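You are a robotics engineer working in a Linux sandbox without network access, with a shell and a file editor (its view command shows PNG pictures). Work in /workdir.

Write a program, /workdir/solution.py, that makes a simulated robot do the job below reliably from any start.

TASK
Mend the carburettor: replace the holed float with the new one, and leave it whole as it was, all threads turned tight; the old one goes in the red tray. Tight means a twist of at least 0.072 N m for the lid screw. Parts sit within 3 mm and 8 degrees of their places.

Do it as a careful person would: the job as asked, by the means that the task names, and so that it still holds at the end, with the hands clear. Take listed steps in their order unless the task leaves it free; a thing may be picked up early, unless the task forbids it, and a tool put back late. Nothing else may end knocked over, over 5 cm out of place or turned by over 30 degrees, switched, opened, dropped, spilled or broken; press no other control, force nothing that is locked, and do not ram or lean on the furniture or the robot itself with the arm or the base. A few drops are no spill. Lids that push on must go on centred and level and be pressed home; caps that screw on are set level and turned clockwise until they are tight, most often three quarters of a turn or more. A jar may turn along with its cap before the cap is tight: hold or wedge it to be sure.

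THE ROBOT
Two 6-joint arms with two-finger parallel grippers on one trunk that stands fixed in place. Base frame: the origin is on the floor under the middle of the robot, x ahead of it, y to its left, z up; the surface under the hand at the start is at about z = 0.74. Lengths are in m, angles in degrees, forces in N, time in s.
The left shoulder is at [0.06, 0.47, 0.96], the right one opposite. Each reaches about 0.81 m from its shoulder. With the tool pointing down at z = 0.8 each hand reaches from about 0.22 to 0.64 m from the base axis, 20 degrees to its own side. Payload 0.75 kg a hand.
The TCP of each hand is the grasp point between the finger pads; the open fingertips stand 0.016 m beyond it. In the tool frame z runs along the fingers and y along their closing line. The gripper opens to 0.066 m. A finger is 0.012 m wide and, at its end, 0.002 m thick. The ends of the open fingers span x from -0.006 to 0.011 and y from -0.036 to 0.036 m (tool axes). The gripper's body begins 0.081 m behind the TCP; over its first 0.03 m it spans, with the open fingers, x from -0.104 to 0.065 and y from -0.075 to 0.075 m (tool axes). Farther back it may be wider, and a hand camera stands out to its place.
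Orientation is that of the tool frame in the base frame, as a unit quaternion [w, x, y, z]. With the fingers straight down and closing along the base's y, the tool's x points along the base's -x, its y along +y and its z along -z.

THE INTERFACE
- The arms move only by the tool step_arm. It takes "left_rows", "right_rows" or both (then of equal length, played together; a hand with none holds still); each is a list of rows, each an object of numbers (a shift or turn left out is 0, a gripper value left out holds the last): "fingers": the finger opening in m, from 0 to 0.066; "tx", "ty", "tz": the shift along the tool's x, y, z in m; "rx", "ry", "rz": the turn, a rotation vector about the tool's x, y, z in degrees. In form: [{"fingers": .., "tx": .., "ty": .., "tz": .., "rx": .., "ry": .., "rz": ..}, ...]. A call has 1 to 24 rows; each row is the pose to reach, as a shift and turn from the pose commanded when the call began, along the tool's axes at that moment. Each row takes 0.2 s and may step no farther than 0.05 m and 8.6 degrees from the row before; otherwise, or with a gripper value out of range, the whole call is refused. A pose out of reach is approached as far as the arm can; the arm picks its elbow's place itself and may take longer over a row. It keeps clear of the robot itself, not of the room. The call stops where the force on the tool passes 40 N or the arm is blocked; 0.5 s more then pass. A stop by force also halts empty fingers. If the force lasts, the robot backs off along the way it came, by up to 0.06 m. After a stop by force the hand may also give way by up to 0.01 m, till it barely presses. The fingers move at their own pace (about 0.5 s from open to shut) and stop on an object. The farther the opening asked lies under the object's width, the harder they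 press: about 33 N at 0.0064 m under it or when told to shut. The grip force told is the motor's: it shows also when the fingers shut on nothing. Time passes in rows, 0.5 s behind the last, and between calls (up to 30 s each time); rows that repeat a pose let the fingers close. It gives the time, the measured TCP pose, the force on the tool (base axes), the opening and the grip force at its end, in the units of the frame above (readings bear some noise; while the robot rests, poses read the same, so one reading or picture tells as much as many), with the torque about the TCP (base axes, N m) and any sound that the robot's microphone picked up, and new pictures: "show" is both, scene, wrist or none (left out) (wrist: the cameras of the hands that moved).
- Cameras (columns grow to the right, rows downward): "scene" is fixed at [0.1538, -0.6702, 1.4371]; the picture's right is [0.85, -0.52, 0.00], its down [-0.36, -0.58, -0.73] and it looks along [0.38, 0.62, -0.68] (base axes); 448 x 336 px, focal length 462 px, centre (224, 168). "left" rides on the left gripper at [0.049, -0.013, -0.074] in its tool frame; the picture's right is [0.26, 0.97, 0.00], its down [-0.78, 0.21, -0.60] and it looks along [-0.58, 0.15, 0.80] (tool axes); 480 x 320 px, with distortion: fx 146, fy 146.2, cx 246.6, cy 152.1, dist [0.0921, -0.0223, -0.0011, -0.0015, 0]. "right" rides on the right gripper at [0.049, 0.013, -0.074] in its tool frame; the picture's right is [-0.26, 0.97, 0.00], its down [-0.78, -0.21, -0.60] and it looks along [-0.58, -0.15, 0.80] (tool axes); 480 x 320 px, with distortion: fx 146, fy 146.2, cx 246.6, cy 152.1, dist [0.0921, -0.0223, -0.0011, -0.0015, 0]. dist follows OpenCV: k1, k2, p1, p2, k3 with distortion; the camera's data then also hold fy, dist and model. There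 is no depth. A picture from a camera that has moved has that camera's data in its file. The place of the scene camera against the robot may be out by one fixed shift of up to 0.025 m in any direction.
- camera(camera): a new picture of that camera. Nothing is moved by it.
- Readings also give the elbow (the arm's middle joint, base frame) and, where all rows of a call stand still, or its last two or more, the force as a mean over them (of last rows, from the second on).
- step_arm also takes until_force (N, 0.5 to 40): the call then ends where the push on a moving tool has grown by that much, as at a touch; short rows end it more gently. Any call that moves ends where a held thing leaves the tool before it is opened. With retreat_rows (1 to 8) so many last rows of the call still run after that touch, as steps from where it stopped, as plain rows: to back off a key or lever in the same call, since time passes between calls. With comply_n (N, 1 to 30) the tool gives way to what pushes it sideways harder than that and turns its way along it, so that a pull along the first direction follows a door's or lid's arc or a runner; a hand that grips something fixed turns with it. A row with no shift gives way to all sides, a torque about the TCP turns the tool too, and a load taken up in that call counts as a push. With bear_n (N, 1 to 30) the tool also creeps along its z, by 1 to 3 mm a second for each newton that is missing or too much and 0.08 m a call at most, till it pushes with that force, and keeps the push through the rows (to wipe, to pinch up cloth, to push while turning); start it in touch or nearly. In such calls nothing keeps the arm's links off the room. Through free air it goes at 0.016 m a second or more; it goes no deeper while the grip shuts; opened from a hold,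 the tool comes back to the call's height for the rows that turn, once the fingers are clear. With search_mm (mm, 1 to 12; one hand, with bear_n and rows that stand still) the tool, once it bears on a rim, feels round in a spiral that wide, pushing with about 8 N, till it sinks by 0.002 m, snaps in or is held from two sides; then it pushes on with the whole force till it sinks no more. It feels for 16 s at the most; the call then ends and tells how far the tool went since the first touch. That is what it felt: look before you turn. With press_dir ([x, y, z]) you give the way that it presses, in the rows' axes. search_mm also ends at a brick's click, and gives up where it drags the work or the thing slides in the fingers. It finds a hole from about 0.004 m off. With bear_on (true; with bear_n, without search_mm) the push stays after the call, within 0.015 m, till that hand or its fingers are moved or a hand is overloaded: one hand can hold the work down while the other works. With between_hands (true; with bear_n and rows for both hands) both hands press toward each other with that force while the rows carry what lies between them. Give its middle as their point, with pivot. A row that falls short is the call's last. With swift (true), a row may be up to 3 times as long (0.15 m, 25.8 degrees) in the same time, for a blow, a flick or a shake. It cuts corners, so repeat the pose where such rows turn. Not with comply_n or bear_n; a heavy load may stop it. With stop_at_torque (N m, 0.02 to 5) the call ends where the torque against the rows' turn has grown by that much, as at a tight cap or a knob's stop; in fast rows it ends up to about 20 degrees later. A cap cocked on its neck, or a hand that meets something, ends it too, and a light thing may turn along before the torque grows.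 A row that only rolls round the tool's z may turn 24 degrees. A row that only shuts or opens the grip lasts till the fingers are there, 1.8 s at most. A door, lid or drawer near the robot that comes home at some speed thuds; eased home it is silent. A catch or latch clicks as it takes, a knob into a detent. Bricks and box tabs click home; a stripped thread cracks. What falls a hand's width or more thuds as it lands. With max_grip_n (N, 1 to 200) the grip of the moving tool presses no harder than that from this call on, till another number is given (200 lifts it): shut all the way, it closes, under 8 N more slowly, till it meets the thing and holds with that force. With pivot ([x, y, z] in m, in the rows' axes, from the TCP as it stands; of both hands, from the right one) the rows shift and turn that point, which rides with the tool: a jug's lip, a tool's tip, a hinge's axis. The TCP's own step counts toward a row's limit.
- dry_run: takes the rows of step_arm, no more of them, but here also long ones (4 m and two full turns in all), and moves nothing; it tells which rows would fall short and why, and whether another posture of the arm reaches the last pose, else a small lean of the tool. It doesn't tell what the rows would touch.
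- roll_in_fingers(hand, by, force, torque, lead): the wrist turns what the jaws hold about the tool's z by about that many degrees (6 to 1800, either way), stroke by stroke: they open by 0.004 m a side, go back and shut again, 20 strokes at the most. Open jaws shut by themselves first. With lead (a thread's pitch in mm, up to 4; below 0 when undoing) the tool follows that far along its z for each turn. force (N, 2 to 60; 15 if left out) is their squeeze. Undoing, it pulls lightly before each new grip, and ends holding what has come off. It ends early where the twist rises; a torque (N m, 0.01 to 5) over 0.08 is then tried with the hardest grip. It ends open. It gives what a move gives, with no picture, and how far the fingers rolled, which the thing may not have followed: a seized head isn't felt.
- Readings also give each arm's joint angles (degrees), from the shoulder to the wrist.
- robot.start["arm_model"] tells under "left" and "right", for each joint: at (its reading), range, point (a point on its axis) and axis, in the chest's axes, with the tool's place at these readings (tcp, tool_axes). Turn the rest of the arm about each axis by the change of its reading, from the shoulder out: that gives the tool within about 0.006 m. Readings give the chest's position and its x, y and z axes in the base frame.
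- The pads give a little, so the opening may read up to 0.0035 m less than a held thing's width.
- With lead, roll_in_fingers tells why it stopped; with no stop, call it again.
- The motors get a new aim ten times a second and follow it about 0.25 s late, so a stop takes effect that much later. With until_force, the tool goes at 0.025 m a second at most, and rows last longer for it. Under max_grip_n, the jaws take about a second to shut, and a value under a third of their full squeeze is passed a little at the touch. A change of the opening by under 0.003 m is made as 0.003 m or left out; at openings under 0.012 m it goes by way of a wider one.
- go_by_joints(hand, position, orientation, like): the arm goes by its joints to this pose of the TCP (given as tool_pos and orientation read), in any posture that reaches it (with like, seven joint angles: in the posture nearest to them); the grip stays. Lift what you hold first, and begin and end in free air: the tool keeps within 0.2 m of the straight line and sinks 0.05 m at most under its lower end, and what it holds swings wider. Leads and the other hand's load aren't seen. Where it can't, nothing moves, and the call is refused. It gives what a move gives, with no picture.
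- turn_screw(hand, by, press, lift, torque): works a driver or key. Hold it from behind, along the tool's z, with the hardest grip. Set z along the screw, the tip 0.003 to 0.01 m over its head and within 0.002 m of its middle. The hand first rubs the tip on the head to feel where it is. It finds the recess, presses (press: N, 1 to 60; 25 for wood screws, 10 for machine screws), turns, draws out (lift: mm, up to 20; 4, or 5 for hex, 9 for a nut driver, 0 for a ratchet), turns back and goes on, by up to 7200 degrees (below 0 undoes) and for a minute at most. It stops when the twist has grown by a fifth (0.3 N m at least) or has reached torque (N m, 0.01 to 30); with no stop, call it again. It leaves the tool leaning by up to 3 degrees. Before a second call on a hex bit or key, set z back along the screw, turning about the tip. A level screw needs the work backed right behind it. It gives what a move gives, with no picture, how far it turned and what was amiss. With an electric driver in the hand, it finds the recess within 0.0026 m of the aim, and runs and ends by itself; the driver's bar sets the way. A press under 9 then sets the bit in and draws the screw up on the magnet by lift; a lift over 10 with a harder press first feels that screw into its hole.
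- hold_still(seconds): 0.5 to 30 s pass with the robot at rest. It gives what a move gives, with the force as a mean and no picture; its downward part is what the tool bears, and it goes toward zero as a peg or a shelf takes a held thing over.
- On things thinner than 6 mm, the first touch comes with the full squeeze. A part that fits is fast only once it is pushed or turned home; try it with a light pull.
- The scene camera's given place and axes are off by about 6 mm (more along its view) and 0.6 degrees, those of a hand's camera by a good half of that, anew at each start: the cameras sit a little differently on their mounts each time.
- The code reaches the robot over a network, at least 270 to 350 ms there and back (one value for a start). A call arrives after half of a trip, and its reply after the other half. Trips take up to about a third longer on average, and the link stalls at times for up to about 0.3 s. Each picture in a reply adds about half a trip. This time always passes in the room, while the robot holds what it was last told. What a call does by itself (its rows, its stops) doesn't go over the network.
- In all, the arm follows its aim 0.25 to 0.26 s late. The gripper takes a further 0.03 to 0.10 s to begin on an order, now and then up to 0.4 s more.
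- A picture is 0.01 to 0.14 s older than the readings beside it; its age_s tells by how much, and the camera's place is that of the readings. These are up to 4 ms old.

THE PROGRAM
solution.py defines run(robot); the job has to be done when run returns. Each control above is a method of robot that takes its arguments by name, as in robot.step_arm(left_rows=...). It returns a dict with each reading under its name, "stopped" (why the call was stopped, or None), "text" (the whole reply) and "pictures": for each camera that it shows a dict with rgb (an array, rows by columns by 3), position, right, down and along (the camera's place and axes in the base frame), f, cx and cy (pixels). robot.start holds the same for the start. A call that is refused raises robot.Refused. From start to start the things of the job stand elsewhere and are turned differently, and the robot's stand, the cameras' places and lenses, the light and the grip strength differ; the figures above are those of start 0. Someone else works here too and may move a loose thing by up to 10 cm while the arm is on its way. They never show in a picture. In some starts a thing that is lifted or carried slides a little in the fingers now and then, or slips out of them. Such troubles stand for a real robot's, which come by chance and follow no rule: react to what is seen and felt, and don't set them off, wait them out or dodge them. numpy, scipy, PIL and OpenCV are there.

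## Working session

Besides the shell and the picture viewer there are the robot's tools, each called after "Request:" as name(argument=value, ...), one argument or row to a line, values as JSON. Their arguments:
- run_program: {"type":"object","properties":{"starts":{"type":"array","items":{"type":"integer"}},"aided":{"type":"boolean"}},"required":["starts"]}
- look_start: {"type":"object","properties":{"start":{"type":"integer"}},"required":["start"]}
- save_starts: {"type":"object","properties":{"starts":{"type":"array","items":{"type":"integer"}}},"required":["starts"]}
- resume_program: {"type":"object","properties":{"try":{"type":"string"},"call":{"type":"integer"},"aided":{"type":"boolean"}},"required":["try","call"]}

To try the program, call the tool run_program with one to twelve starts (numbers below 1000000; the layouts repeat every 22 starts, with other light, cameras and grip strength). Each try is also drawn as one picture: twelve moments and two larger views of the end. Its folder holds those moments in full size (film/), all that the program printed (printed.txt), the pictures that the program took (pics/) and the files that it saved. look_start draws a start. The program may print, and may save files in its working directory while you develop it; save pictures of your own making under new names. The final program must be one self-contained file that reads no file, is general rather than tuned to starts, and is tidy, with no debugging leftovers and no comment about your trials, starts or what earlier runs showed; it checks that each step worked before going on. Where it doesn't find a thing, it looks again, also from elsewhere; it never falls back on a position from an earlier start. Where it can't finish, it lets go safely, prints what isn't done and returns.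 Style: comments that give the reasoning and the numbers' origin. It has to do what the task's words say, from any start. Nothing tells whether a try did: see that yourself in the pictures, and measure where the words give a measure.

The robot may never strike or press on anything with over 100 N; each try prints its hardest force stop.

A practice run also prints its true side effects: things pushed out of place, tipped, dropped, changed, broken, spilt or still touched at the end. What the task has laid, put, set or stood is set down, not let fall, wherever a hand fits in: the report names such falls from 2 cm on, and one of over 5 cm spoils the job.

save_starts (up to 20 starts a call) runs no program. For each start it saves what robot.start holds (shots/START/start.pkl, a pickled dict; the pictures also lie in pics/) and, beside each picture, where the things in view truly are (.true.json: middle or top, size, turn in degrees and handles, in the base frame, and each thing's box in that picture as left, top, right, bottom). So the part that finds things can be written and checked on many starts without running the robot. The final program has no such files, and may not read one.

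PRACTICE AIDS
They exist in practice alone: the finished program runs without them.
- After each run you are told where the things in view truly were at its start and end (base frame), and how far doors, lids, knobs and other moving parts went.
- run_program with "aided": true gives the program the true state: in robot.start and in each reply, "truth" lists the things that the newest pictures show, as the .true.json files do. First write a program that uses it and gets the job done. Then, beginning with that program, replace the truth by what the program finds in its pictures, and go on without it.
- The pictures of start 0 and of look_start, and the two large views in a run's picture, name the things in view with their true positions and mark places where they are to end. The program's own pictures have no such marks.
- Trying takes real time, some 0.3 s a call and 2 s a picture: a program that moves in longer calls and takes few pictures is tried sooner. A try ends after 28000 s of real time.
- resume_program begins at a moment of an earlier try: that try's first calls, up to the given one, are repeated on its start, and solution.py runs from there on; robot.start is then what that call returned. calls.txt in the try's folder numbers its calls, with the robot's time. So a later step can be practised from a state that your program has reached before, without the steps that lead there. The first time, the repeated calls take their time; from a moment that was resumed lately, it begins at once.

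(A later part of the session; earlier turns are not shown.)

View /workdir/view/m0.png

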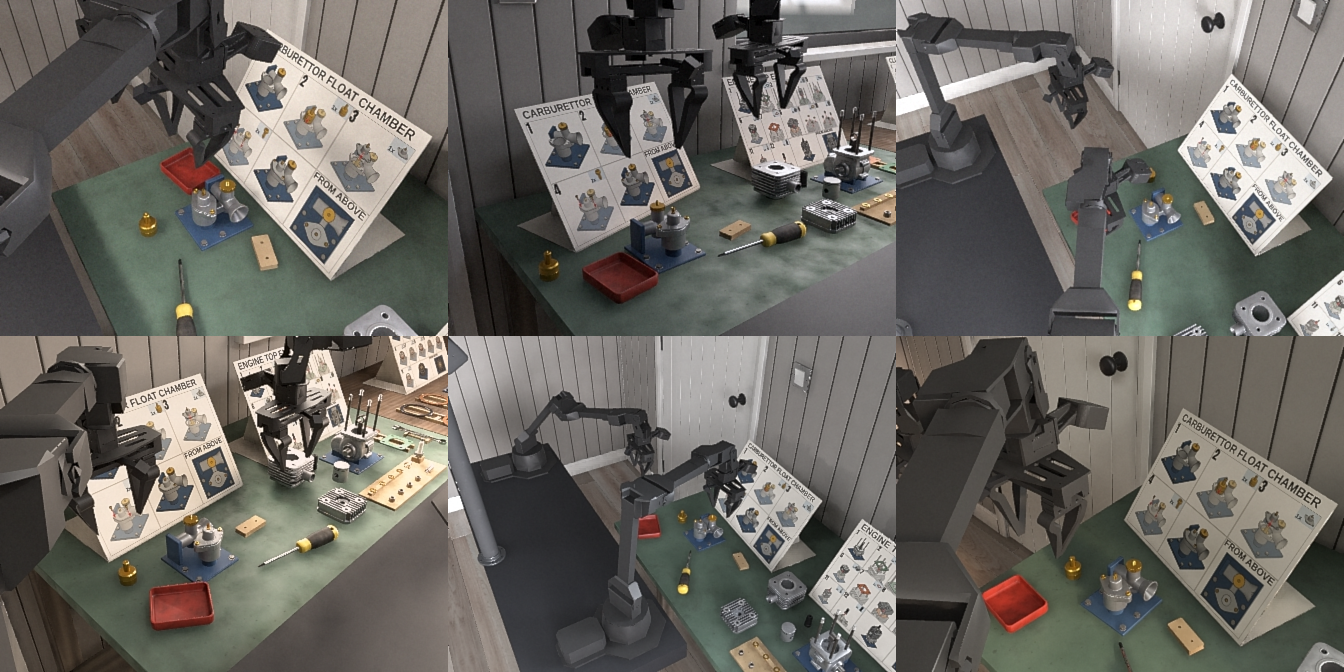

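View /workdir/view/m6.png

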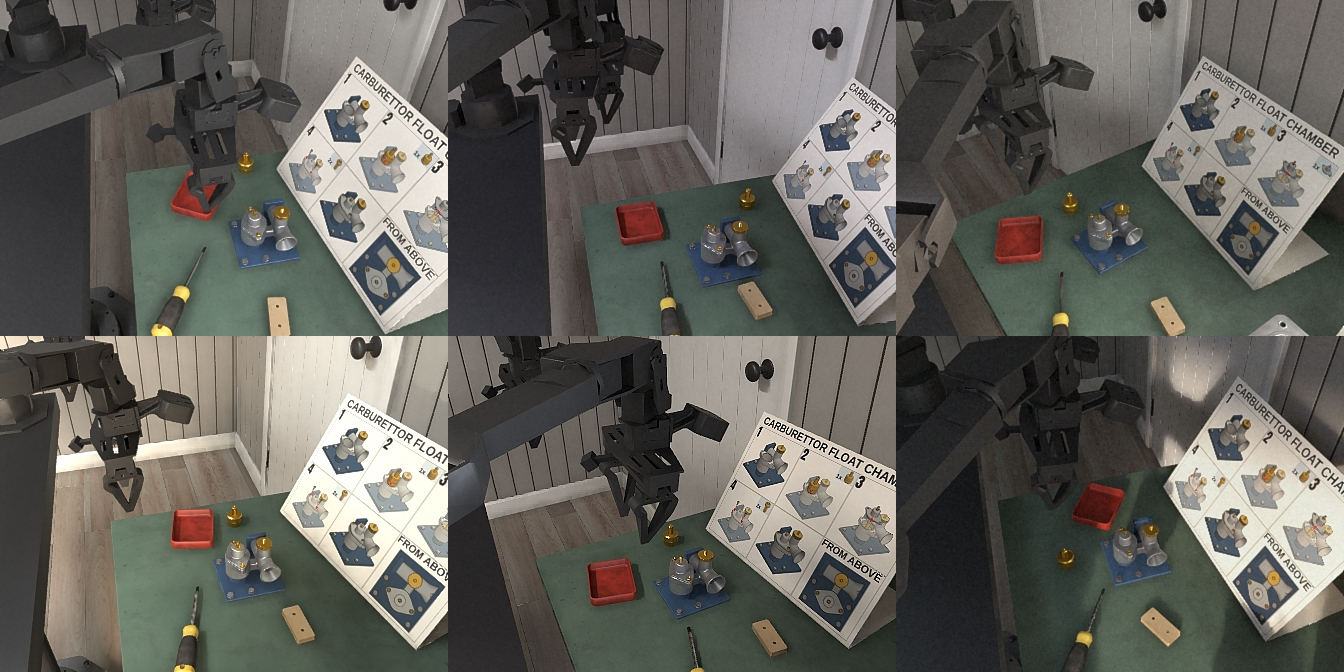

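View /workdir/view/m12.png

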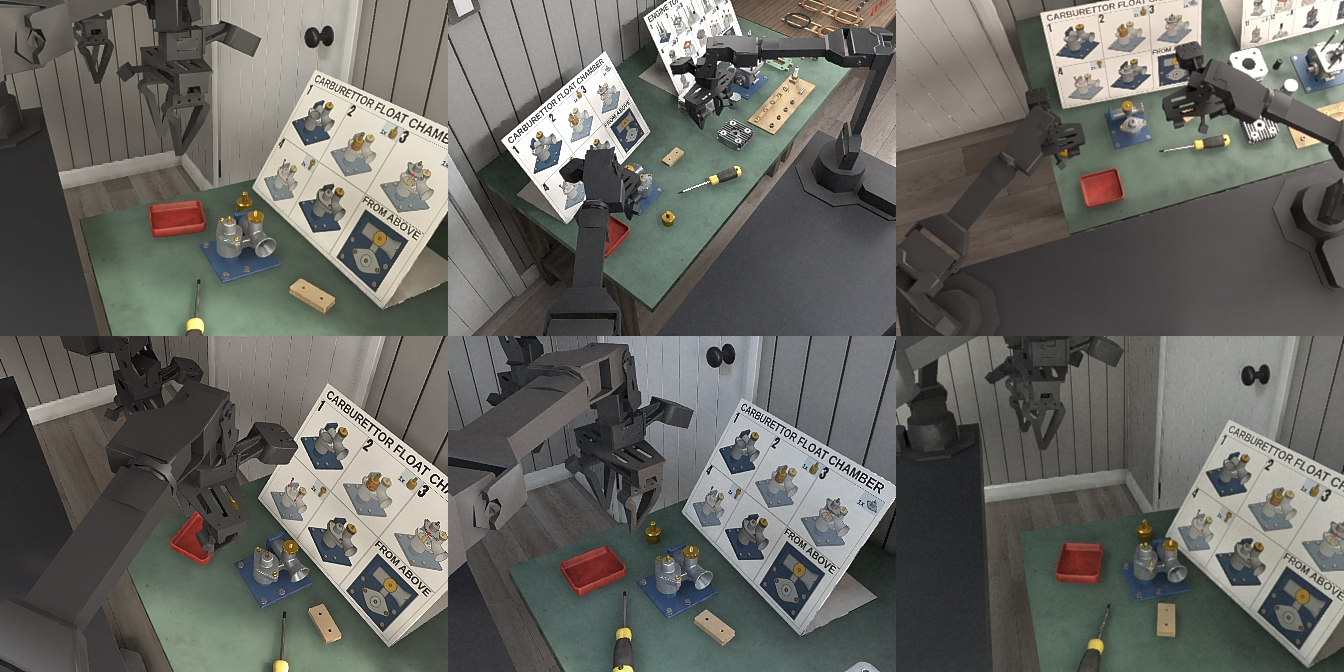

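```bash
cd /workdir; mkdir -p exp; cat > exp/lib.py <<'E'
import numpy as np, pickle, cv2
from scipy.spatial.transform import Rotation as Rot
np.set_printoptions(precision=4, suppress=True, linewidth=160)
DOWN = np.diag([-1.0, 1.0, -1.0])
def rz(d): return Rot.from_euler('z', d, degrees=True).as_matrix()
def ry(d): return Rot.from_euler('y', d, degrees=True).as_matrix()
def rx(d): return Rot.from_euler('x', d, degrees=True).as_matrix()
class Arm:
    def __init__(s, robot, hand, st):
        s.r, s.h, s.st = robot, hand, st
    @property
    def last(s): return s.st['last']
    def pose(s):
        q = s.last[s.h+'_orientation']
        return np.array(s.last[s.h+'_tool_pos']), Rot.from_quat([q[1],q[2],q[3],q[0]]).as_matrix()
    def rows(s, rows, **kw):
        r = s.r.step_arm(**{s.h+'_rows': rows}, **kw)
        s.st['last'] = r
        s.st['log'].append((s.h, rows, kw, {k:v for k,v in r.items() if k!='pictures'}))
        if r['stopped']: print('STOP', r['stopped'])
        return r
    def move(s, p=None, R=None, fingers=None, step=0.03, astep=8.0, hold=0, **kw):
        p0, R0 = s.pose()
        d = R0.T @ (np.array(p) - p0) if p is not None else np.zeros(3)
        w = Rot.from_matrix(R0.T @ R).as_rotvec(degrees=True) if R is not None else np.zeros(3)
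        n = int(max(1, np.ceil(np.linalg.norm(d)/step), np.ceil(np.linalg.norm(w)/astep)))
        if n+hold > 24:
            s.move(p0 + R0@d/2, R0@Rot.from_rotvec(w/2, degrees=True).as_matrix(), fingers, step, astep)
            return s.move(p, R, fingers, step, astep, hold, **kw)
        rows = []
        for i in list(range(1, n+1)) + [n]*hold:
            a, b = d*i/n, w*i/n
            row = dict(tx=float(a[0]), ty=float(a[1]), tz=float(a[2]), rx=float(b[0]), ry=float(b[1]), rz=float(b[2]))
            if fingers is not None: row['fingers'] = fingers
            rows.append(row)
        return s.rows(rows, **kw)
    def snap(s, name, cam=None):
        r = s.r.camera(camera=cam or s.h)
        p = r['pictures'][cam or s.h]
        pickle.dump(dict(pic=p, reply={k:v for k,v in r.items() if k!='pictures'}, last={k:v for k,v in s.last.items() if k!='pictures'}), open(name+'.pkl','wb'))
        cv2.imwrite(name+'.png', p['rgb'][:,:,::-1])
        return p
def setup(robot):
    st = dict(last=robot.start, log=[])
    return Arm(robot,'left',st), Arm(robot,'right',st), st
def truth(r, name):
    return [t for t in r.get('truth',[]) if t['name']==name and 'centre' in t]
E
cat > exp/e1.py <<'E'
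def run(robot):
    L,R,st = setup(robot)
    print(robot.start['truth'])
    c = np.array([0.433,-0.14,0.0])
    L.move([0.30,0.25,1.05])
    # leaflet views
    for i,(y,z) in enumerate([(-0.04,0.95),(-0.16,0.95),(-0.28,0.95),(-0.28,0.87),(-0.16,0.89),(-0.04,0.87)]):
        x = 0.575 if z>0.9 else 0.55
        r=R.move([x,y,z+0.0], ry(-25)@DOWN, hold=2)
        print(r['text'])
        R.snap(f'leaf{i}')
    R.move([0.45,-0.14,1.0], DOWN)
    for i,(p,yaw) in enumerate([([0.433,-0.14,0.92],0),([0.433,-0.14,0.87],0),([0.433,-0.171,0.865],0),([0.433,-0.171,0.865],45),([0.433,-0.171,0.865],90),([0.433,-0.109,0.865],0),([0.433,-0.109,0.865],-45),([0.39,-0.14,0.83],0)]):
        R.move(p, rz(yaw)@DOWN, hold=1)
        r=R.move(p, rz(yaw)@DOWN, hold=1)
        print(r['text'])
        R.snap(f'carb{i}')
        R.snap(f'scene{i}','scene')
    print(robot.camera(camera='right'))
E
cat exp/lib.py exp/e1.py > solution.py
```

```text
(no output)
```

Request:
run_program(
  starts=[0],
  aided=true,
)

```text
start 0: the program ran to its end; ended at 56 s after 47 calls; force stops 0; side effects: none; picture: runs/003_start0/film.png
truly, at the start (base frame, m): new float middle [0.333, -0.094, 0.766], turned -22.0 degrees; float chamber lid middle [0.433, -0.14, 0.821], turned -90.0 degrees; lid screw middle [0.433, -0.171, 0.806], turned -90.0 degrees; red tray top [0.479, 0.005, 0.744], turned -81.0 degrees; red tray middle [0.479, 0.005, 0.751], turned 99.0 degrees; cross screwdriver middle [0.312, -0.281, 0.755], turned 67.0 degrees; screw block middle [0.494, -0.257, 0.746], turned -110.0 degrees; carburettor leaflet middle [0.652, -0.156, 0.873], turned -89.0 degrees; finned head middle [0.348, -0.5, 0.755], turned -90.0 degrees; new barrel middle [0.506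, -0.515, 0.778], turned -90.0 degrees
truly, at the end (base frame, m): new float middle [0.333, -0.094, 0.766], turned -22.0 degrees; float chamber lid middle [0.433, -0.14, 0.821], turned -90.0 degrees; lid screw middle [0.433, -0.109, 0.806], turned -90.0 degrees; lid screw middle [0.433, -0.171, 0.806], turned -90.0 degrees; red tray top [0.479, 0.005, 0.744], turned -81.0 degrees; screw block middle [0.494, -0.257, 0.746], turned -110.0 degrees; red tray middle [0.479, 0.005, 0.751], turned 99.0 degrees; cross screwdriver middle [0.312, -0.281, 0.755], turned 67.0 degrees; carburettor leaflet middle [0.652, -0.156, 0.873], turned -89.0 degrees; finned head middle [0.348, -0.5, 0.755], turned -90.0 degrees; new barrel middle [0.506, -0.515, 0.778], turned -90.0 degrees
e': [0.433, -0.171, 0.806], 'size': [0.009, 0.009, 0.015], 'yaw': -90.0, 'tilt': 0, 'foot_top_z': [0.799, 0.814]}, {'name': 'red tray', 'top': [0.479, 0.005, 0.744], 'size': [0.1, 0.08], 'yaw': -81.0}, {'name': 'screw block', 'centre': [0.494, -0.257, 0.746], 'size': [0.07, 0.032, 0.012], 'yaw': -110.0, 'tilt': 0, 'foot_top_z': [0.74, 0.752]}, {'name': 'red tray', 'centre': [0.479, 0.005, 0.751], 'size': [0.11, 0.09, 0.022], 'yaw': 99.0, 'tilt': 0, 'foot_top_z': [0.74, 0.762]}, {'name': 'cross screwdriver', 'centre': [0.312, -0.281, 0.755], 'size': [0.204, 0.034, 0.031], 'yaw': 67.0, 'tilt': 0, 'foot_top_z': [0.74, 0.771], 'handles': [[0.29, -0.333, 0.755]]}, {'name': 'carburettor leaflet', 'centre': [0.652, -0.156, 0.873], 'size': [0.42, 0.193, 0.265], 'yaw': -89.0, 'tilt': 0, 'foot_top_z': [0.74, 1.005]}, {'name': 'finned head', 'centre': [0.348, -0.5, 0.755], 'size': [0.092, 0.092, 0.03], 'yaw': -90.0, 'tilt': 0, 'foot_top_z': [0.74, 0.77]}, {'name': 'new barrel', 'centre': [0.506, -0.515, 0.778],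 'size': [0.092, 0.116, 0.076], 'yaw': -90.0, 'tilt': 0, 'foot_top_z': [0.74, 0.816]}], 'pictures': {'right': {'position': array([ 0.3407, -0.1292,  0.9047]), 'right': array([0.2561, 0.9667, 0.0003]), 'down': array([ 0.7759, -0.2058,  0.5963]), 'along': array([ 0.5766, -0.1525, -0.8027]), 'f': 146.0, 'cx': 246.6, 'cy': 152.1, 'fy': 146.2, 'dist': array([ 0.0921, -0.0223, -0.0011, -0.0015,  0.    ]), 'model': 'radial', 'age_s': 0.044, 'rgb': array([[[106, 119, 112],
        [106, 120, 111],
        [106, 121, 112],
        ...,
        [ 67,  76,  67],
        [ 66,  76,  65],
        [ 67,  77,  68]],

       [[105, 119, 111],
        [106, 119, 111],
        [105, 120, 111],
        ...,
        [ 68,  79,  70],
        [ 67,  78,  67],
        [ 67,  76,  67]],

       [[105, 119, 111],
        [107, 120, 112],
        [106, 121, 112],
        ...,
        [ 69,  80,  71],
        [ 67,  79,  69],
        [ 68,  78,  68]],

       ...,

       [[ 74,  73,  73],
        [ 74,  73,  74],
        [ 73,  72,  73],
        ...,
        [ 29,  28,  28],
        [ 30,  29,  28],
        [ 28,  27,  26]],

       [[ 73,  74,  73],
        [ 73,  72,  73],
        [ 73,  71,  72],
        ...,
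        [ 29,  29,  27],
        [ 29,  29,  27],
        [ 28,  26,  24]],

       [[ 77,  75,  76],
        [ 75,  73,  75],
        [ 75,  73,  74],
        ...,
        [ 29,  29,  27],
        [ 29,  28,  27],
        [ 28,  26,  25]]], shape=(320, 480, 3), dtype=uint8)}}}
```

```bash
cd /workdir; ls runs/003_start0 runs/003_start0/*/ | head -120; grep -v "^ \|^$" runs/003_start0/printed.txt | grep "right_\|time" | cut -c1-200 | head -120; cat runs/003_start0/calls.txt | cut -c1-200 | head -20
```

```text
runs/003_start0:
calls.txt
carb0.pkl
carb0.png
carb1.pkl
carb1.png
carb2.pkl
carb2.png
carb3.pkl
carb3.png
carb4.pkl
carb4.png
carb5.pkl
carb5.png
carb6.pkl
carb6.png
carb7.pkl
carb7.png
film
film.png
leaf0.pkl
leaf0.png
leaf1.pkl
leaf1.png
leaf2.pkl
leaf2.png
leaf3.pkl
leaf3.png
leaf4.pkl
leaf4.png
leaf5.pkl
leaf5.png
pics
printed.txt
scene0.pkl
scene0.png
scene1.pkl
scene1.png
scene2.pkl
scene2.png
scene3.pkl
scene3.png
scene4.pkl
scene4.png
scene5.pkl
scene5.png
scene6.pkl
scene6.png
scene7.pkl
scene7.png
solution.py

runs/003_start0/film/:
00_0s.png
01_5s.png
02_16s.png
03_21s.png
04_25s.png
05_28s.png
06_36s.png
07_41s.png
08_46s.png
09_46s.png
10_55s.png
11_56s.png

runs/003_start0/pics/:
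000_left.json
000_left.png
000_right.json
000_right.png
000_scene.json
000_scene.png
004_right.json
004_right.png
006_right.json
006_right.png
009_right.json
009_right.png
011_right.json
011_right.png
013_right.json
013_right.png
016_right.json
016_right.png
021_right.json
021_right.png
022_scene.json
022_scene.png
025_right.json
025_right.png
026_scene.json
026_scene.png
029_right.json
029_right.png
030_scene.json
030_scene.png
033_right.json
033_right.png
034_scene.json
034_scene.png
037_right.json
037_right.png
038_scene.json
038_scene.png
041_right.json
041_right.png
043_scene.json
043_scene.png
046_right.json
046_right.png
047_scene.json
047_scene.png
050_right.json
050_right.png
051_scene.json
051_scene.png
052_right.json
052_right.png
time: 5.3
right_tool_pos: [0.5417, -0.0709, 0.9676]
right_orientation: [0.181, 0.0, 0.984, -0.003]
right_ft_force: [-4.0, -3.7, 0.0]
right_wrist_torque: [0.07, -0.03, -0.07]
right_gripper_width: 0.0659
right_grasp_force: 0.0
right_joint angles: [44.3, 58.5, 0.0, 14.3, -14.6, 92.2, 41.7]
right_elbow: [0.2649, -0.27, 1.0659]
time: 7.9
right_tool_pos: [0.5748, -0.1595, 0.9385]
right_orientation: [0.21, 0.0, 0.978, -0.004]
right_ft_force: [9.4, 8.6, -0.8]
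right_mean force: [9.77, 7.41, 0.33]
right_wrist_torque: [-0.01, 0.12, -0.12]
right_gripper_width: 0.0659
right_grasp_force: 0.1
right_joint angles: [35.8, 39.2, 0.0, 57.4, -15.8, 64.5, 40.2]
right_elbow: [0.2509, -0.3321, 1.155]
time: 10.6
right_tool_pos: [0.5762, -0.282, 0.9513]
right_orientation: [0.217, 0.001, 0.976, 0.004]
right_ft_force: [8.8, 4.1, 0.3]
right_mean force: [8.26, 4.01, 0.21]
right_wrist_torque: [-0.04, 0.07, -0.03]
right_gripper_width: 0.0659
right_grasp_force: 0.1
right_joint angles: [23.4, 24.8, 0.0, 79.7, -11.7, 52.8, 28.7]
right_elbow: [0.2249, -0.3989, 1.2069]
time: 13.0
right_tool_pos: [0.5516, -0.2812, 0.882]
right_orientation: [0.228, 0.002, 0.974, 0.007]
right_ft_force: [1.6, 0.8, 3.1]
right_mean force: [1.21, -0.18, 2.58]
right_wrist_torque: [-0.05, 0.04, 0.03]
right_gripper_width: 0.0659
right_grasp_force: 0.0
right_joint angles: [24.8, 25.1, 0.0, 93.8, -16.5, 37.7, 36.0]
right_elbow: [0.2249, -0.3938, 1.2059]
time: 15.6
right_tool_pos: [0.5467, -0.1613, 0.8839]
right_orientation: [0.211, -0.005, 0.977, -0.006]
right_ft_force: [-7.3, -5.6, 0.0]
right_mean force: [-6.66, -5.3, 0.07]
right_wrist_torque: [0.02, -0.05, 0.08]
right_gripper_width: 0.0659
right_grasp_force: 0.2
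right_joint angles: [37.5, 36.6, 0.0, 72.7, -19.0, 52.8, 46.0]
right_elbow: [0.2398, -0.332, 1.1649]
time: 18.4
right_tool_pos: [0.5548, -0.0368, 0.8697]
right_orientation: [0.218, 0.003, 0.976, 0.002]
right_ft_force: [3.2, 3.4, 1.6]
right_mean force: [-3.48, -3.2, 0.65]
right_wrist_torque: [-0.03, 0.06, -0.06]
right_gripper_width: 0.0659
right_grasp_force: 0.0
right_joint angles: [46.6, 64.6, 0.0, 22.4, -18.5, 75.7, 48.7]
right_elbow: [0.264, -0.2551, 1.0348]
time: 23.9
right_tool_pos: [0.4332, -0.1409, 0.9198]
right_orientation: [-0.002, 0.003, 1.0, 0.001]
right_ft_force: [8.3, 5.8, -0.9]
right_wrist_torque: [-0.09, 0.04, 0.08]
right_gripper_width: 0.0659
right_grasp_force: 0.1
right_joint angles: [41.3, 30.9, 0.0, 72.0, 0.2, 77.2, 41.5]
right_elbow: [0.2141, -0.3351, 1.1869]
time: 27.4
right_tool_pos: [0.432, -0.1399, 0.8691]
right_orientation: [0.0, 0.0, 1.0, -0.002]
right_ft_force: [0.7, 1.0, 2.2]
right_wrist_torque: [-0.02, 0.02, -0.06]
right_gripper_width: 0.0659
right_grasp_force: 0.1
right_joint angles: [41.7, 34.1, 0.0, 76.6, -0.1, 69.5, 41.7]
right_elbow: [0.222, -0.3252, 1.1749]
time: 31.1
right_tool_pos: [0.4323, -0.17, 0.8649]
right_orientation: [0.0, -0.002, 1.0, 0.003]
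right_ft_force: [6.5, 6.1, -0.4]
right_wrist_torque: [-0.04, 0.08, 0.0]
right_gripper_width: 0.0659
right_grasp_force: 0.0
right_joint angles: [38.8, 30.6, 0.0, 83.7, 0.2, 65.6, 38.5]
right_elbow: [0.2188, -0.342, 1.1881]
time: 35.4
right_tool_pos: [0.4331, -0.1723, 0.865]
right_orientation: [0.002, -0.385, 0.923, 0.0]
right_ft_force: [4.0, 3.4, -1.1]
right_wrist_torque: [0.0, 0.08, -0.08]
right_gripper_width: 0.0659
right_grasp_force: 0.1
right_joint angles: [38.6, 30.4, 0.0, 83.9, -0.1, 65.5, -6.7]
right_elbow: [0.2188, -0.3431, 1.189]
time: 39.8
right_tool_pos: [0.4332, -0.1722, 0.8667]
right_orientation: [-0.001, 0.708, -0.706, -0.001]
right_ft_force: [-3.6, -2.9, -1.4]
right_wrist_torque: [-0.09, 0.01, -0.07]
right_gripper_width: 0.0659
right_grasp_force: 0.0
right_joint angles: [38.6, 30.4, 0.0, 83.6, 0.0, 66.0, -51.6]
right_elbow: [0.2191, -0.3431, 1.189]
time: 45.3
right_tool_pos: [0.4337, -0.1059, 0.8683]
right_orientation: [0.003, -0.001, 1.0, 0.005]
right_ft_force: [-1.0, -0.7, 0.9]
right_wrist_torque: [-0.09, 0.03, 0.02]
right_gripper_width: 0.0659
right_grasp_force: 0.0
right_joint angles: [44.2, 38.5, 0.0, 68.8, 0.3, 72.1, 43.9]
right_elbow: [0.2281, -0.3071, 1.158]
time: 49.7
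right_tool_pos: [0.4322, -0.1076, 0.8631]
right_orientation: [-0.002, 0.382, 0.924, 0.001]
right_ft_force: [2.5, 3.4, 1.6]
right_wrist_torque: [-0.09, 0.03, 0.04]
right_gripper_width: 0.0659
right_grasp_force: 0.0
1 2.2 s step_arm
2 5.3 s step_arm
3 5.6 s camera
4 7.9 s step_arm
5 8.3 s camera
6 10.6 s step_arm
7 11.0 s camera
8 13.0 s step_arm
9 13.3 s camera
10 15.6 s step_arm
11 16.0 s camera
12 18.4 s step_arm
13 18.7 s camera
14 21.1 s step_arm
15 22.7 s step_arm
16 23.9 s step_arm
17 24.2 s camera
18 24.7 s camera
19 26.2 s step_arm
20 27.4 s step_arm
```

View /workdir/runs/003_start0/film.png

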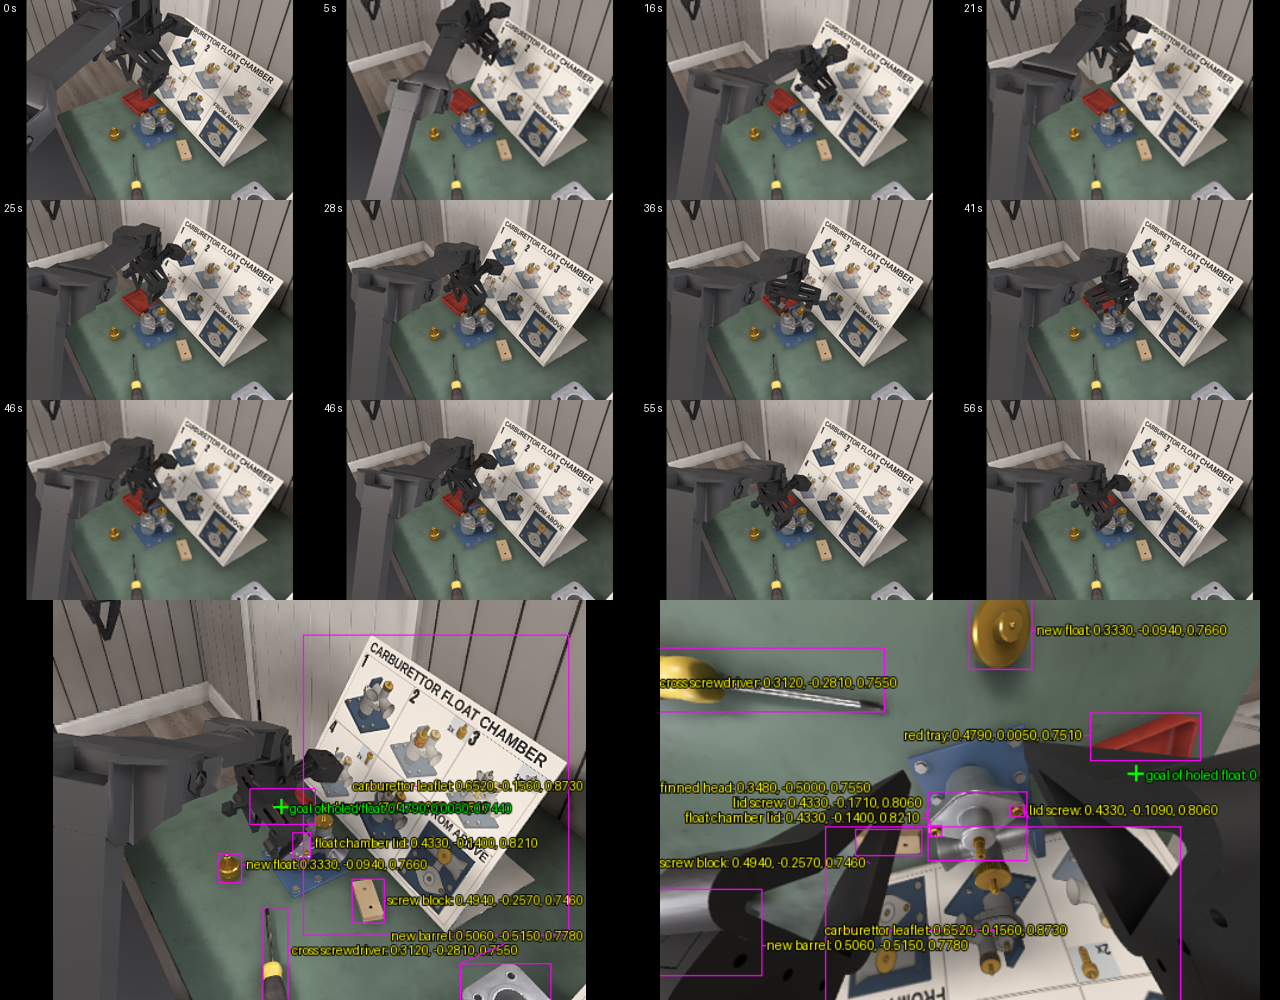

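```bash
cd /workdir; cat > tools/mont.py <<'E'
import sys,cv2,numpy as np
# usage: mont.py out cols scale [rot] [crop=x0,y0,x1,y1] files...
out=sys.argv[1];cols=int(sys.argv[2]);sc=float(sys.argv[3]);a=sys.argv[4:]
rot=False;crop=None
while a and (a[0]=='rot' or a[0].startswith('crop=')):
    if a[0]=='rot': rot=True
    else: crop=list(map(int,a[0][5:].split(',')))
    a=a[1:]
ims=[]
for f in a:
    im=cv2.imread(f)
    if crop: im=im[crop[1]:crop[3],crop[0]:crop[2]]
    if rot: im=im[::-1,::-1]
    im=cv2.resize(im,None,fx=sc,fy=sc,interpolation=cv2.INTER_CUBIC)
    cv2.putText(im,'/'.join(f.split('/')[-2:])[-30:],(3,12),0,0.4,(0,255,255),1)
    ims.append(im)
h=max(i.shape[0] for i in ims);w=max(i.shape[1] for i in ims)
ims=[np.pad(i,((0,h-i.shape[0]),(0,w-i.shape[1]),(0,0))) for i in ims]
while len(ims)%cols: ims.append(np.zeros_like(ims[0]))
cv2.imwrite(out,np.vstack([np.hstack(ims[i:i+cols]) for i in range(0,len(ims),cols)]))
E
python3 tools/mont.py view/a.png 2 1.6 rot runs/003_start0/leaf?.png; python3 tools/mont.py view/b.png 4 2 crop=150,40,350,280 runs/003_start0/carb?.png
```

```text
(no output)
```

View /workdir/view/a.png

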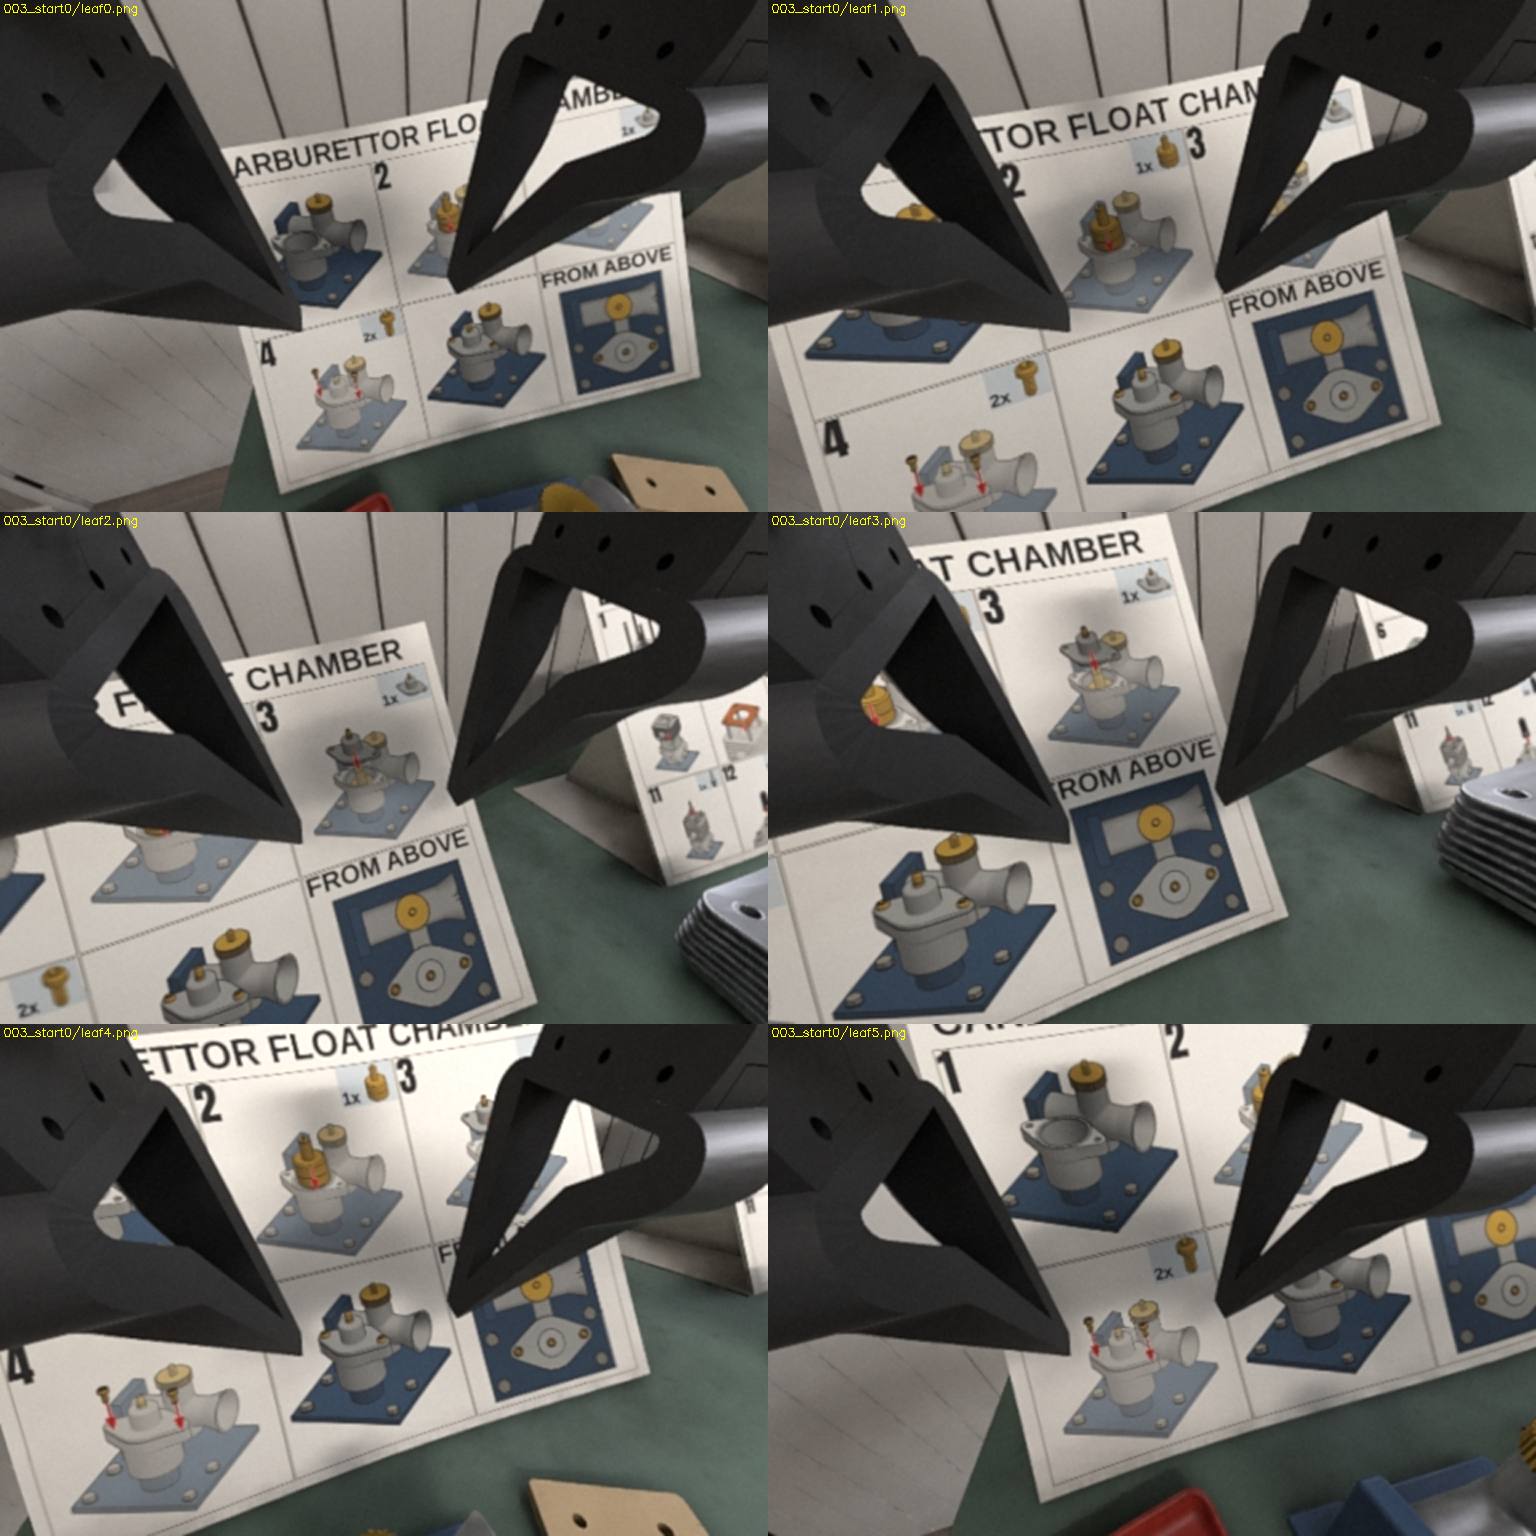

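View /workdir/view/b.png

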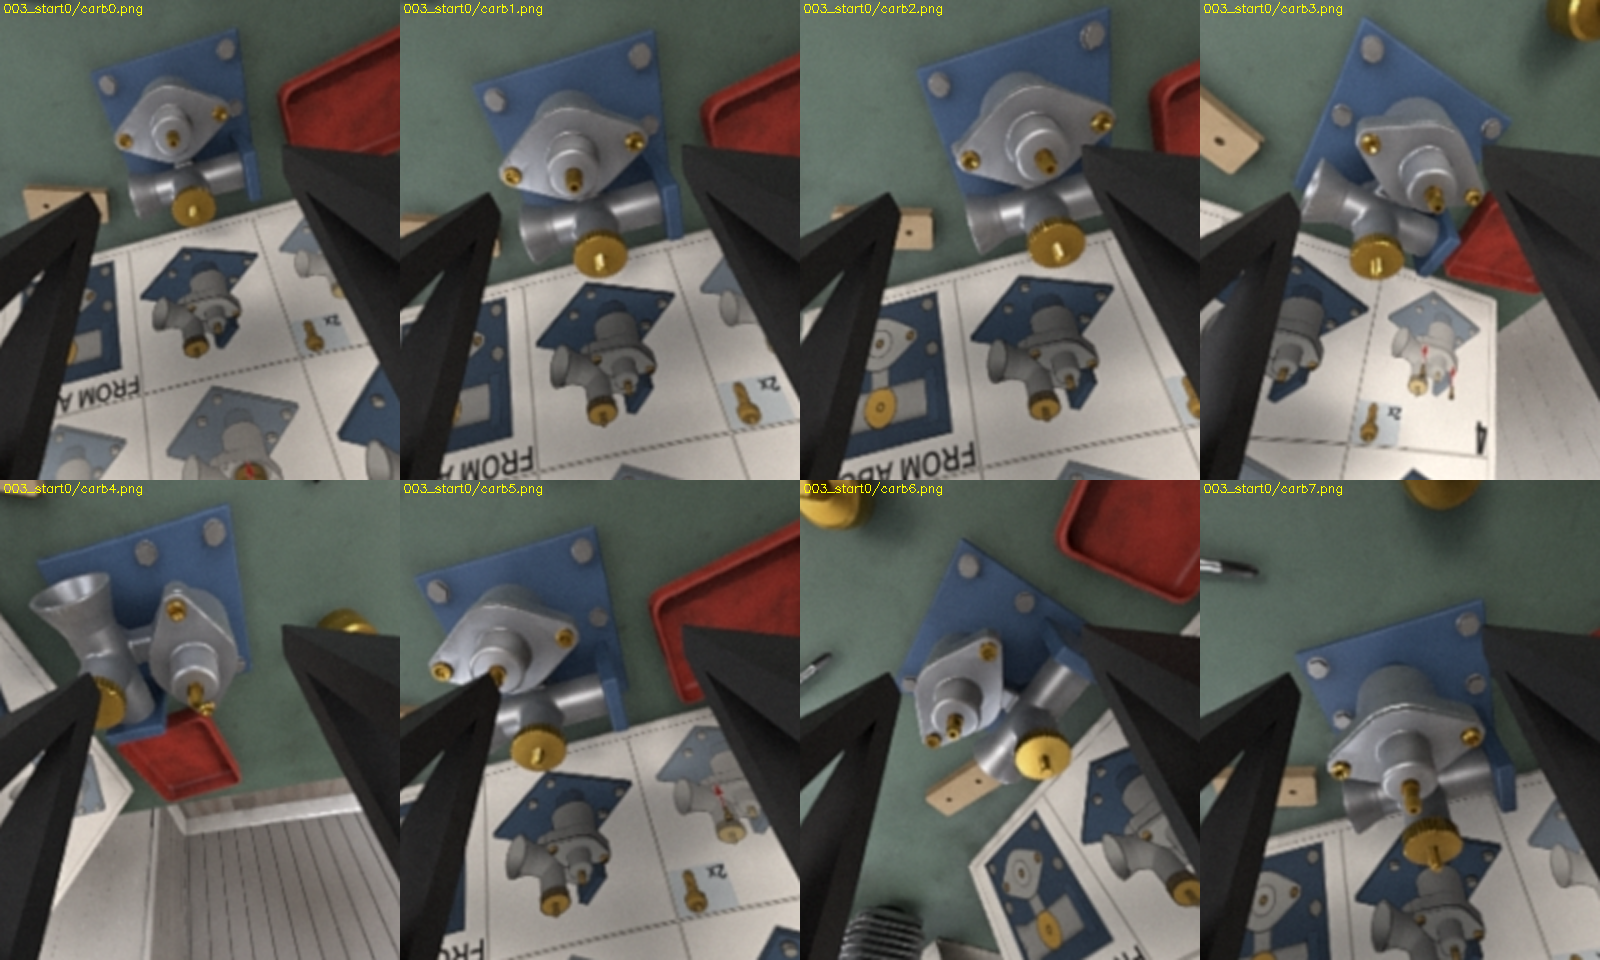

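```bash
cd /workdir; python3 tools/mont.py view/a.png 4 1.6 crop=130,70,370,250 $(for s in 0 1 2 3 4 5 6 7 8 9 10 11 12 13 14 15; do echo shots/$s/pics/000_right.png; done); python3 - <<'E'
import pickle,numpy as np
from scipy.spatial.transform import Rotation as Rot
np.set_printoptions(precision=4,suppress=True,linewidth=200)
for s in range(20):
    d=pickle.load(open(f'shots/{s}/start.pkl','rb'))
    for h in ('right','left'):
        p=d['pictures'][h]; q=d[h+'_orientation']; R=Rot.from_quat([*q[1:],q[0]]).as_matrix()
        print(s,h,R.T@(p['position']-d[h+'_tool_pos']),R.T@p['right'],R.T@p['along'],p['f'],p['fy'],p['cx'],p['cy'],p['dist'],p['rgb'].shape)
E
```

```text
0 right [ 0.0487  0.0124 -0.0737] [-0.2562  0.9667  0.    ] [-0.5767 -0.1529  0.8025] 146.0 146.2 246.6 152.1 [ 0.0921 -0.0223 -0.0011 -0.0015  0.    ] (320, 480, 3)
0 left [ 0.0482 -0.0126 -0.0741] [ 0.2558  0.9667 -0.0003] [-0.5762  0.1526  0.8029] 146.0 146.2 246.6 152.1 [ 0.0921 -0.0223 -0.0011 -0.0015  0.    ] (320, 480, 3)
1 right [ 0.0481  0.0122 -0.0741] [-0.2576  0.9662  0.001 ] [-0.5753 -0.1542  0.8033] 146.0 146.2 246.6 152.1 [ 0.0921 -0.0223 -0.0011 -0.0015  0.    ] (320, 480, 3)
1 left [ 0.0481 -0.0124 -0.0743] [0.255  0.9669 0.001 ] [-0.5767  0.1513  0.8028] 146.0 146.2 246.6 152.1 [ 0.0921 -0.0223 -0.0011 -0.0015  0.    ] (320, 480, 3)
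2 right [ 0.0482  0.0123 -0.0739] [-0.2554  0.9669  0.0024] [-0.577  -0.1545  0.802 ] 146.0 146.2 246.6 152.1 [ 0.0921 -0.0223 -0.0011 -0.0015  0.    ] (320, 480, 3)
2 left [ 0.0481 -0.0127 -0.0742] [0.2565 0.9665 0.0003] [-0.5772  0.1528  0.8022] 146.0 146.2 246.6 152.1 [ 0.0921 -0.0223 -0.0011 -0.0015  0.    ] (320, 480, 3)
3 right [ 0.0486  0.0125 -0.074 ] [-0.2563  0.9665  0.0009] [-0.5759 -0.1534  0.8031] 146.0 146.2 246.6 152.1 [ 0.0921 -0.0223 -0.0011 -0.0015  0.    ] (320, 480, 3)
3 left [ 0.0481 -0.0126 -0.0742] [0.2574 0.9662 0.001 ] [-0.5773  0.1531  0.8021] 146.0 146.2 246.6 152.1 [ 0.0921 -0.0223 -0.0011 -0.0015  0.    ] (320, 480, 3)
4 right [ 0.0484  0.0122 -0.0737] [-0.2567  0.9665  0.0012] [-0.5758 -0.1538  0.8031] 146.0 146.2 246.6 152.1 [ 0.0921 -0.0223 -0.0011 -0.0015  0.    ] (320, 480, 3)
4 left [ 0.0481 -0.0126 -0.074 ] [0.257  0.9664 0.0001] [-0.5768  0.1534  0.8023] 146.0 146.2 246.6 152.1 [ 0.0921 -0.0223 -0.0011 -0.0015  0.    ] (320, 480, 3)
5 right [ 0.0483  0.0123 -0.0739] [-0.2552  0.967  -0.0007] [-0.5779 -0.152   0.802 ] 146.0 146.2 246.6 152.1 [ 0.0921 -0.0223 -0.0011 -0.0015  0.    ] (320, 480, 3)
5 left [ 0.048  -0.0126 -0.074 ] [0.2566 0.9665 0.0006] [-0.578   0.153   0.8014] 146.0 146.2 246.6 152.1 [ 0.0921 -0.0223 -0.0011 -0.0015  0.    ] (320, 480, 3)
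6 right [ 0.0473  0.012  -0.0716] [-0.2546  0.9671  0.0009] [-0.5779 -0.1528  0.8017] 146.0 146.2 246.6 152.1 [ 0.0921 -0.0223 -0.0011 -0.0015  0.    ] (320, 480, 3)
6 left [ 0.0477 -0.0124 -0.0739] [0.2575 0.9663 0.0006] [-0.5765  0.1532  0.8025] 146.0 146.2 246.6 152.1 [ 0.0921 -0.0223 -0.0011 -0.0015  0.    ] (320, 480, 3)
7 right [ 0.0484  0.0126 -0.0741] [-0.2552  0.9669  0.0001] [-0.5762 -0.1522  0.8031] 146.0 146.2 246.6 152.1 [ 0.0921 -0.0223 -0.0011 -0.0015  0.    ] (320, 480, 3)
7 left [ 0.0482 -0.0124 -0.0742] [0.2571 0.9664 0.0015] [-0.5766  0.1521  0.8027] 146.0 146.2 246.6 152.1 [ 0.0921 -0.0223 -0.0011 -0.0015  0.    ] (320, 480, 3)
8 right [ 0.0486  0.0123 -0.0741] [-0.2576  0.9663  0.0005] [-0.5752 -0.1537  0.8034] 146.0 146.2 246.6 152.1 [ 0.0921 -0.0223 -0.0011 -0.0015  0.    ] (320, 480, 3)
8 left [ 0.0479 -0.0125 -0.0743] [ 0.257   0.9663 -0.0001] [-0.5755  0.1532  0.8033] 146.0 146.2 246.6 152.1 [ 0.0921 -0.0223 -0.0011 -0.0015  0.    ] (320, 480, 3)
9 right [ 0.0484  0.0122 -0.074 ] [-0.2582  0.9661 -0.0012] [-0.5772 -0.1533  0.8021] 146.0 146.2 246.6 152.1 [ 0.0921 -0.0223 -0.0011 -0.0015  0.    ] (320, 480, 3)
9 left [ 0.0479 -0.0125 -0.0744] [ 0.255   0.9669 -0.0006] [-0.5763  0.1525  0.8029] 146.0 146.2 246.6 152.1 [ 0.0921 -0.0223 -0.0011 -0.0015  0.    ] (320, 480, 3)
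10 right [ 0.0486  0.0123 -0.0739] [-0.2566  0.9666  0.0009] [-0.5769 -0.1538  0.8022] 146.0 146.2 246.6 152.1 [ 0.0921 -0.0223 -0.0011 -0.0015  0.    ] (320, 480, 3)
10 left [ 0.0476 -0.0121 -0.0731] [0.2564 0.9665 0.0028] [-0.5767  0.1506  0.8029] 146.0 146.2 246.6 152.1 [ 0.0921 -0.0223 -0.0011 -0.0015  0.    ] (320, 480, 3)
11 right [ 0.0486  0.0125 -0.0741] [-0.2572  0.9663 -0.0017] [-0.578  -0.1524  0.8017] 146.0 146.2 246.6 152.1 [ 0.0921 -0.0223 -0.0011 -0.0015  0.    ] (320, 480, 3)
11 left [ 0.0477 -0.0125 -0.0741] [0.256  0.9668 0.0007] [-0.5769  0.1521  0.8024] 146.0 146.2 246.6 152.1 [ 0.0921 -0.0223 -0.0011 -0.0015  0.    ] (320, 480, 3)
12 right [ 0.0487  0.0121 -0.074 ] [-0.2581  0.9661  0.0002] [-0.5765 -0.1542  0.8024] 146.0 146.2 246.6 152.1 [ 0.0921 -0.0223 -0.0011 -0.0015  0.    ] (320, 480, 3)
12 left [ 0.048  -0.0126 -0.0739] [0.2543 0.9671 0.002 ] [-0.5781  0.1505  0.8019] 146.0 146.2 246.6 152.1 [ 0.0921 -0.0223 -0.0011 -0.0015  0.    ] (320, 480, 3)
13 right [ 0.0484  0.0123 -0.0738] [-0.2572  0.9664 -0.0012] [-0.5771 -0.1525  0.8024] 146.0 146.2 246.6 152.1 [ 0.0921 -0.0223 -0.0011 -0.0015  0.    ] (320, 480, 3)
13 left [ 0.0479 -0.0123 -0.074 ] [0.256  0.9667 0.0003] [-0.5774  0.1527  0.8021] 146.0 146.2 246.6 152.1 [ 0.0921 -0.0223 -0.0011 -0.0015  0.    ] (320, 480, 3)
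14 right [ 0.048   0.012  -0.0741] [-0.2564  0.9666 -0.0009] [-0.576  -0.152   0.8032] 146.0 146.2 246.6 152.1 [ 0.0921 -0.0223 -0.0011 -0.0015  0.    ] (320, 480, 3)
14 left [ 0.0479 -0.0125 -0.0742] [ 0.2568  0.9665 -0.0005] [-0.5755  0.1533  0.8033] 146.0 146.2 246.6 152.1 [ 0.0921 -0.0223 -0.0011 -0.0015  0.    ] (320, 480, 3)
15 right [ 0.0483  0.0124 -0.0743] [-0.2562  0.9666 -0.0007] [-0.5771 -0.1524  0.8023] 146.0 146.2 246.6 152.1 [ 0.0921 -0.0223 -0.0011 -0.0015  0.    ] (320, 480, 3)
15 left [ 0.0479 -0.0125 -0.0741] [0.2567 0.9665 0.0014] [-0.5769  0.152   0.8025] 146.0 146.2 246.6 152.1 [ 0.0921 -0.0223 -0.0011 -0.0015  0.    ] (320, 480, 3)
16 right [ 0.0484  0.012  -0.0742] [-0.255   0.967   0.0004] [-0.5772 -0.1526  0.8022] 146.0 146.2 246.6 152.1 [ 0.0921 -0.0223 -0.0011 -0.0015  0.    ] (320, 480, 3)
16 left [ 0.0478 -0.0126 -0.0739] [0.2581 0.9661 0.0003] [-0.5759  0.1536  0.803 ] 146.0 146.2 246.6 152.1 [ 0.0921 -0.0223 -0.0011 -0.0015  0.    ] (320, 480, 3)
17 right [ 0.0484  0.0121 -0.0741] [-0.2583  0.9661  0.0007] [-0.5767 -0.1548  0.8022] 146.0 146.2 246.6 152.1 [ 0.0921 -0.0223 -0.0011 -0.0015  0.    ] (320, 480, 3)
17 left [ 0.0479 -0.0121 -0.074 ] [0.2553 0.9669 0.001 ] [-0.5765  0.1513  0.803 ] 146.0 146.2 246.6 152.1 [ 0.0921 -0.0223 -0.0011 -0.0015  0.    ] (320, 480, 3)
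18 right [ 0.0483  0.0122 -0.074 ] [-0.2546  0.9671 -0.0004] [-0.5753 -0.1511  0.8039] 146.0 146.2 246.6 152.1 [ 0.0921 -0.0223 -0.0011 -0.0015  0.    ] (320, 480, 3)
18 left [ 0.0479 -0.0126 -0.0741] [0.2575 0.9663 0.0006] [-0.5753  0.1528  0.8036] 146.0 146.2 246.6 152.1 [ 0.0921 -0.0223 -0.0011 -0.0015  0.    ] (320, 480, 3)
19 right [ 0.0483  0.0125 -0.0742] [-0.2567  0.9664 -0.    ] [-0.5758 -0.1529  0.8033] 146.0 146.2 246.6 152.1 [ 0.0921 -0.0223 -0.0011 -0.0015  0.    ] (320, 480, 3)
19 left [ 0.0483 -0.0129 -0.074 ] [0.2572 0.9664 0.0005] [-0.5764  0.153   0.8027] 146.0 146.2 246.6 152.1 [ 0.0921 -0.0223 -0.0011 -0.0015  0.    ] (320, 480, 3)
```

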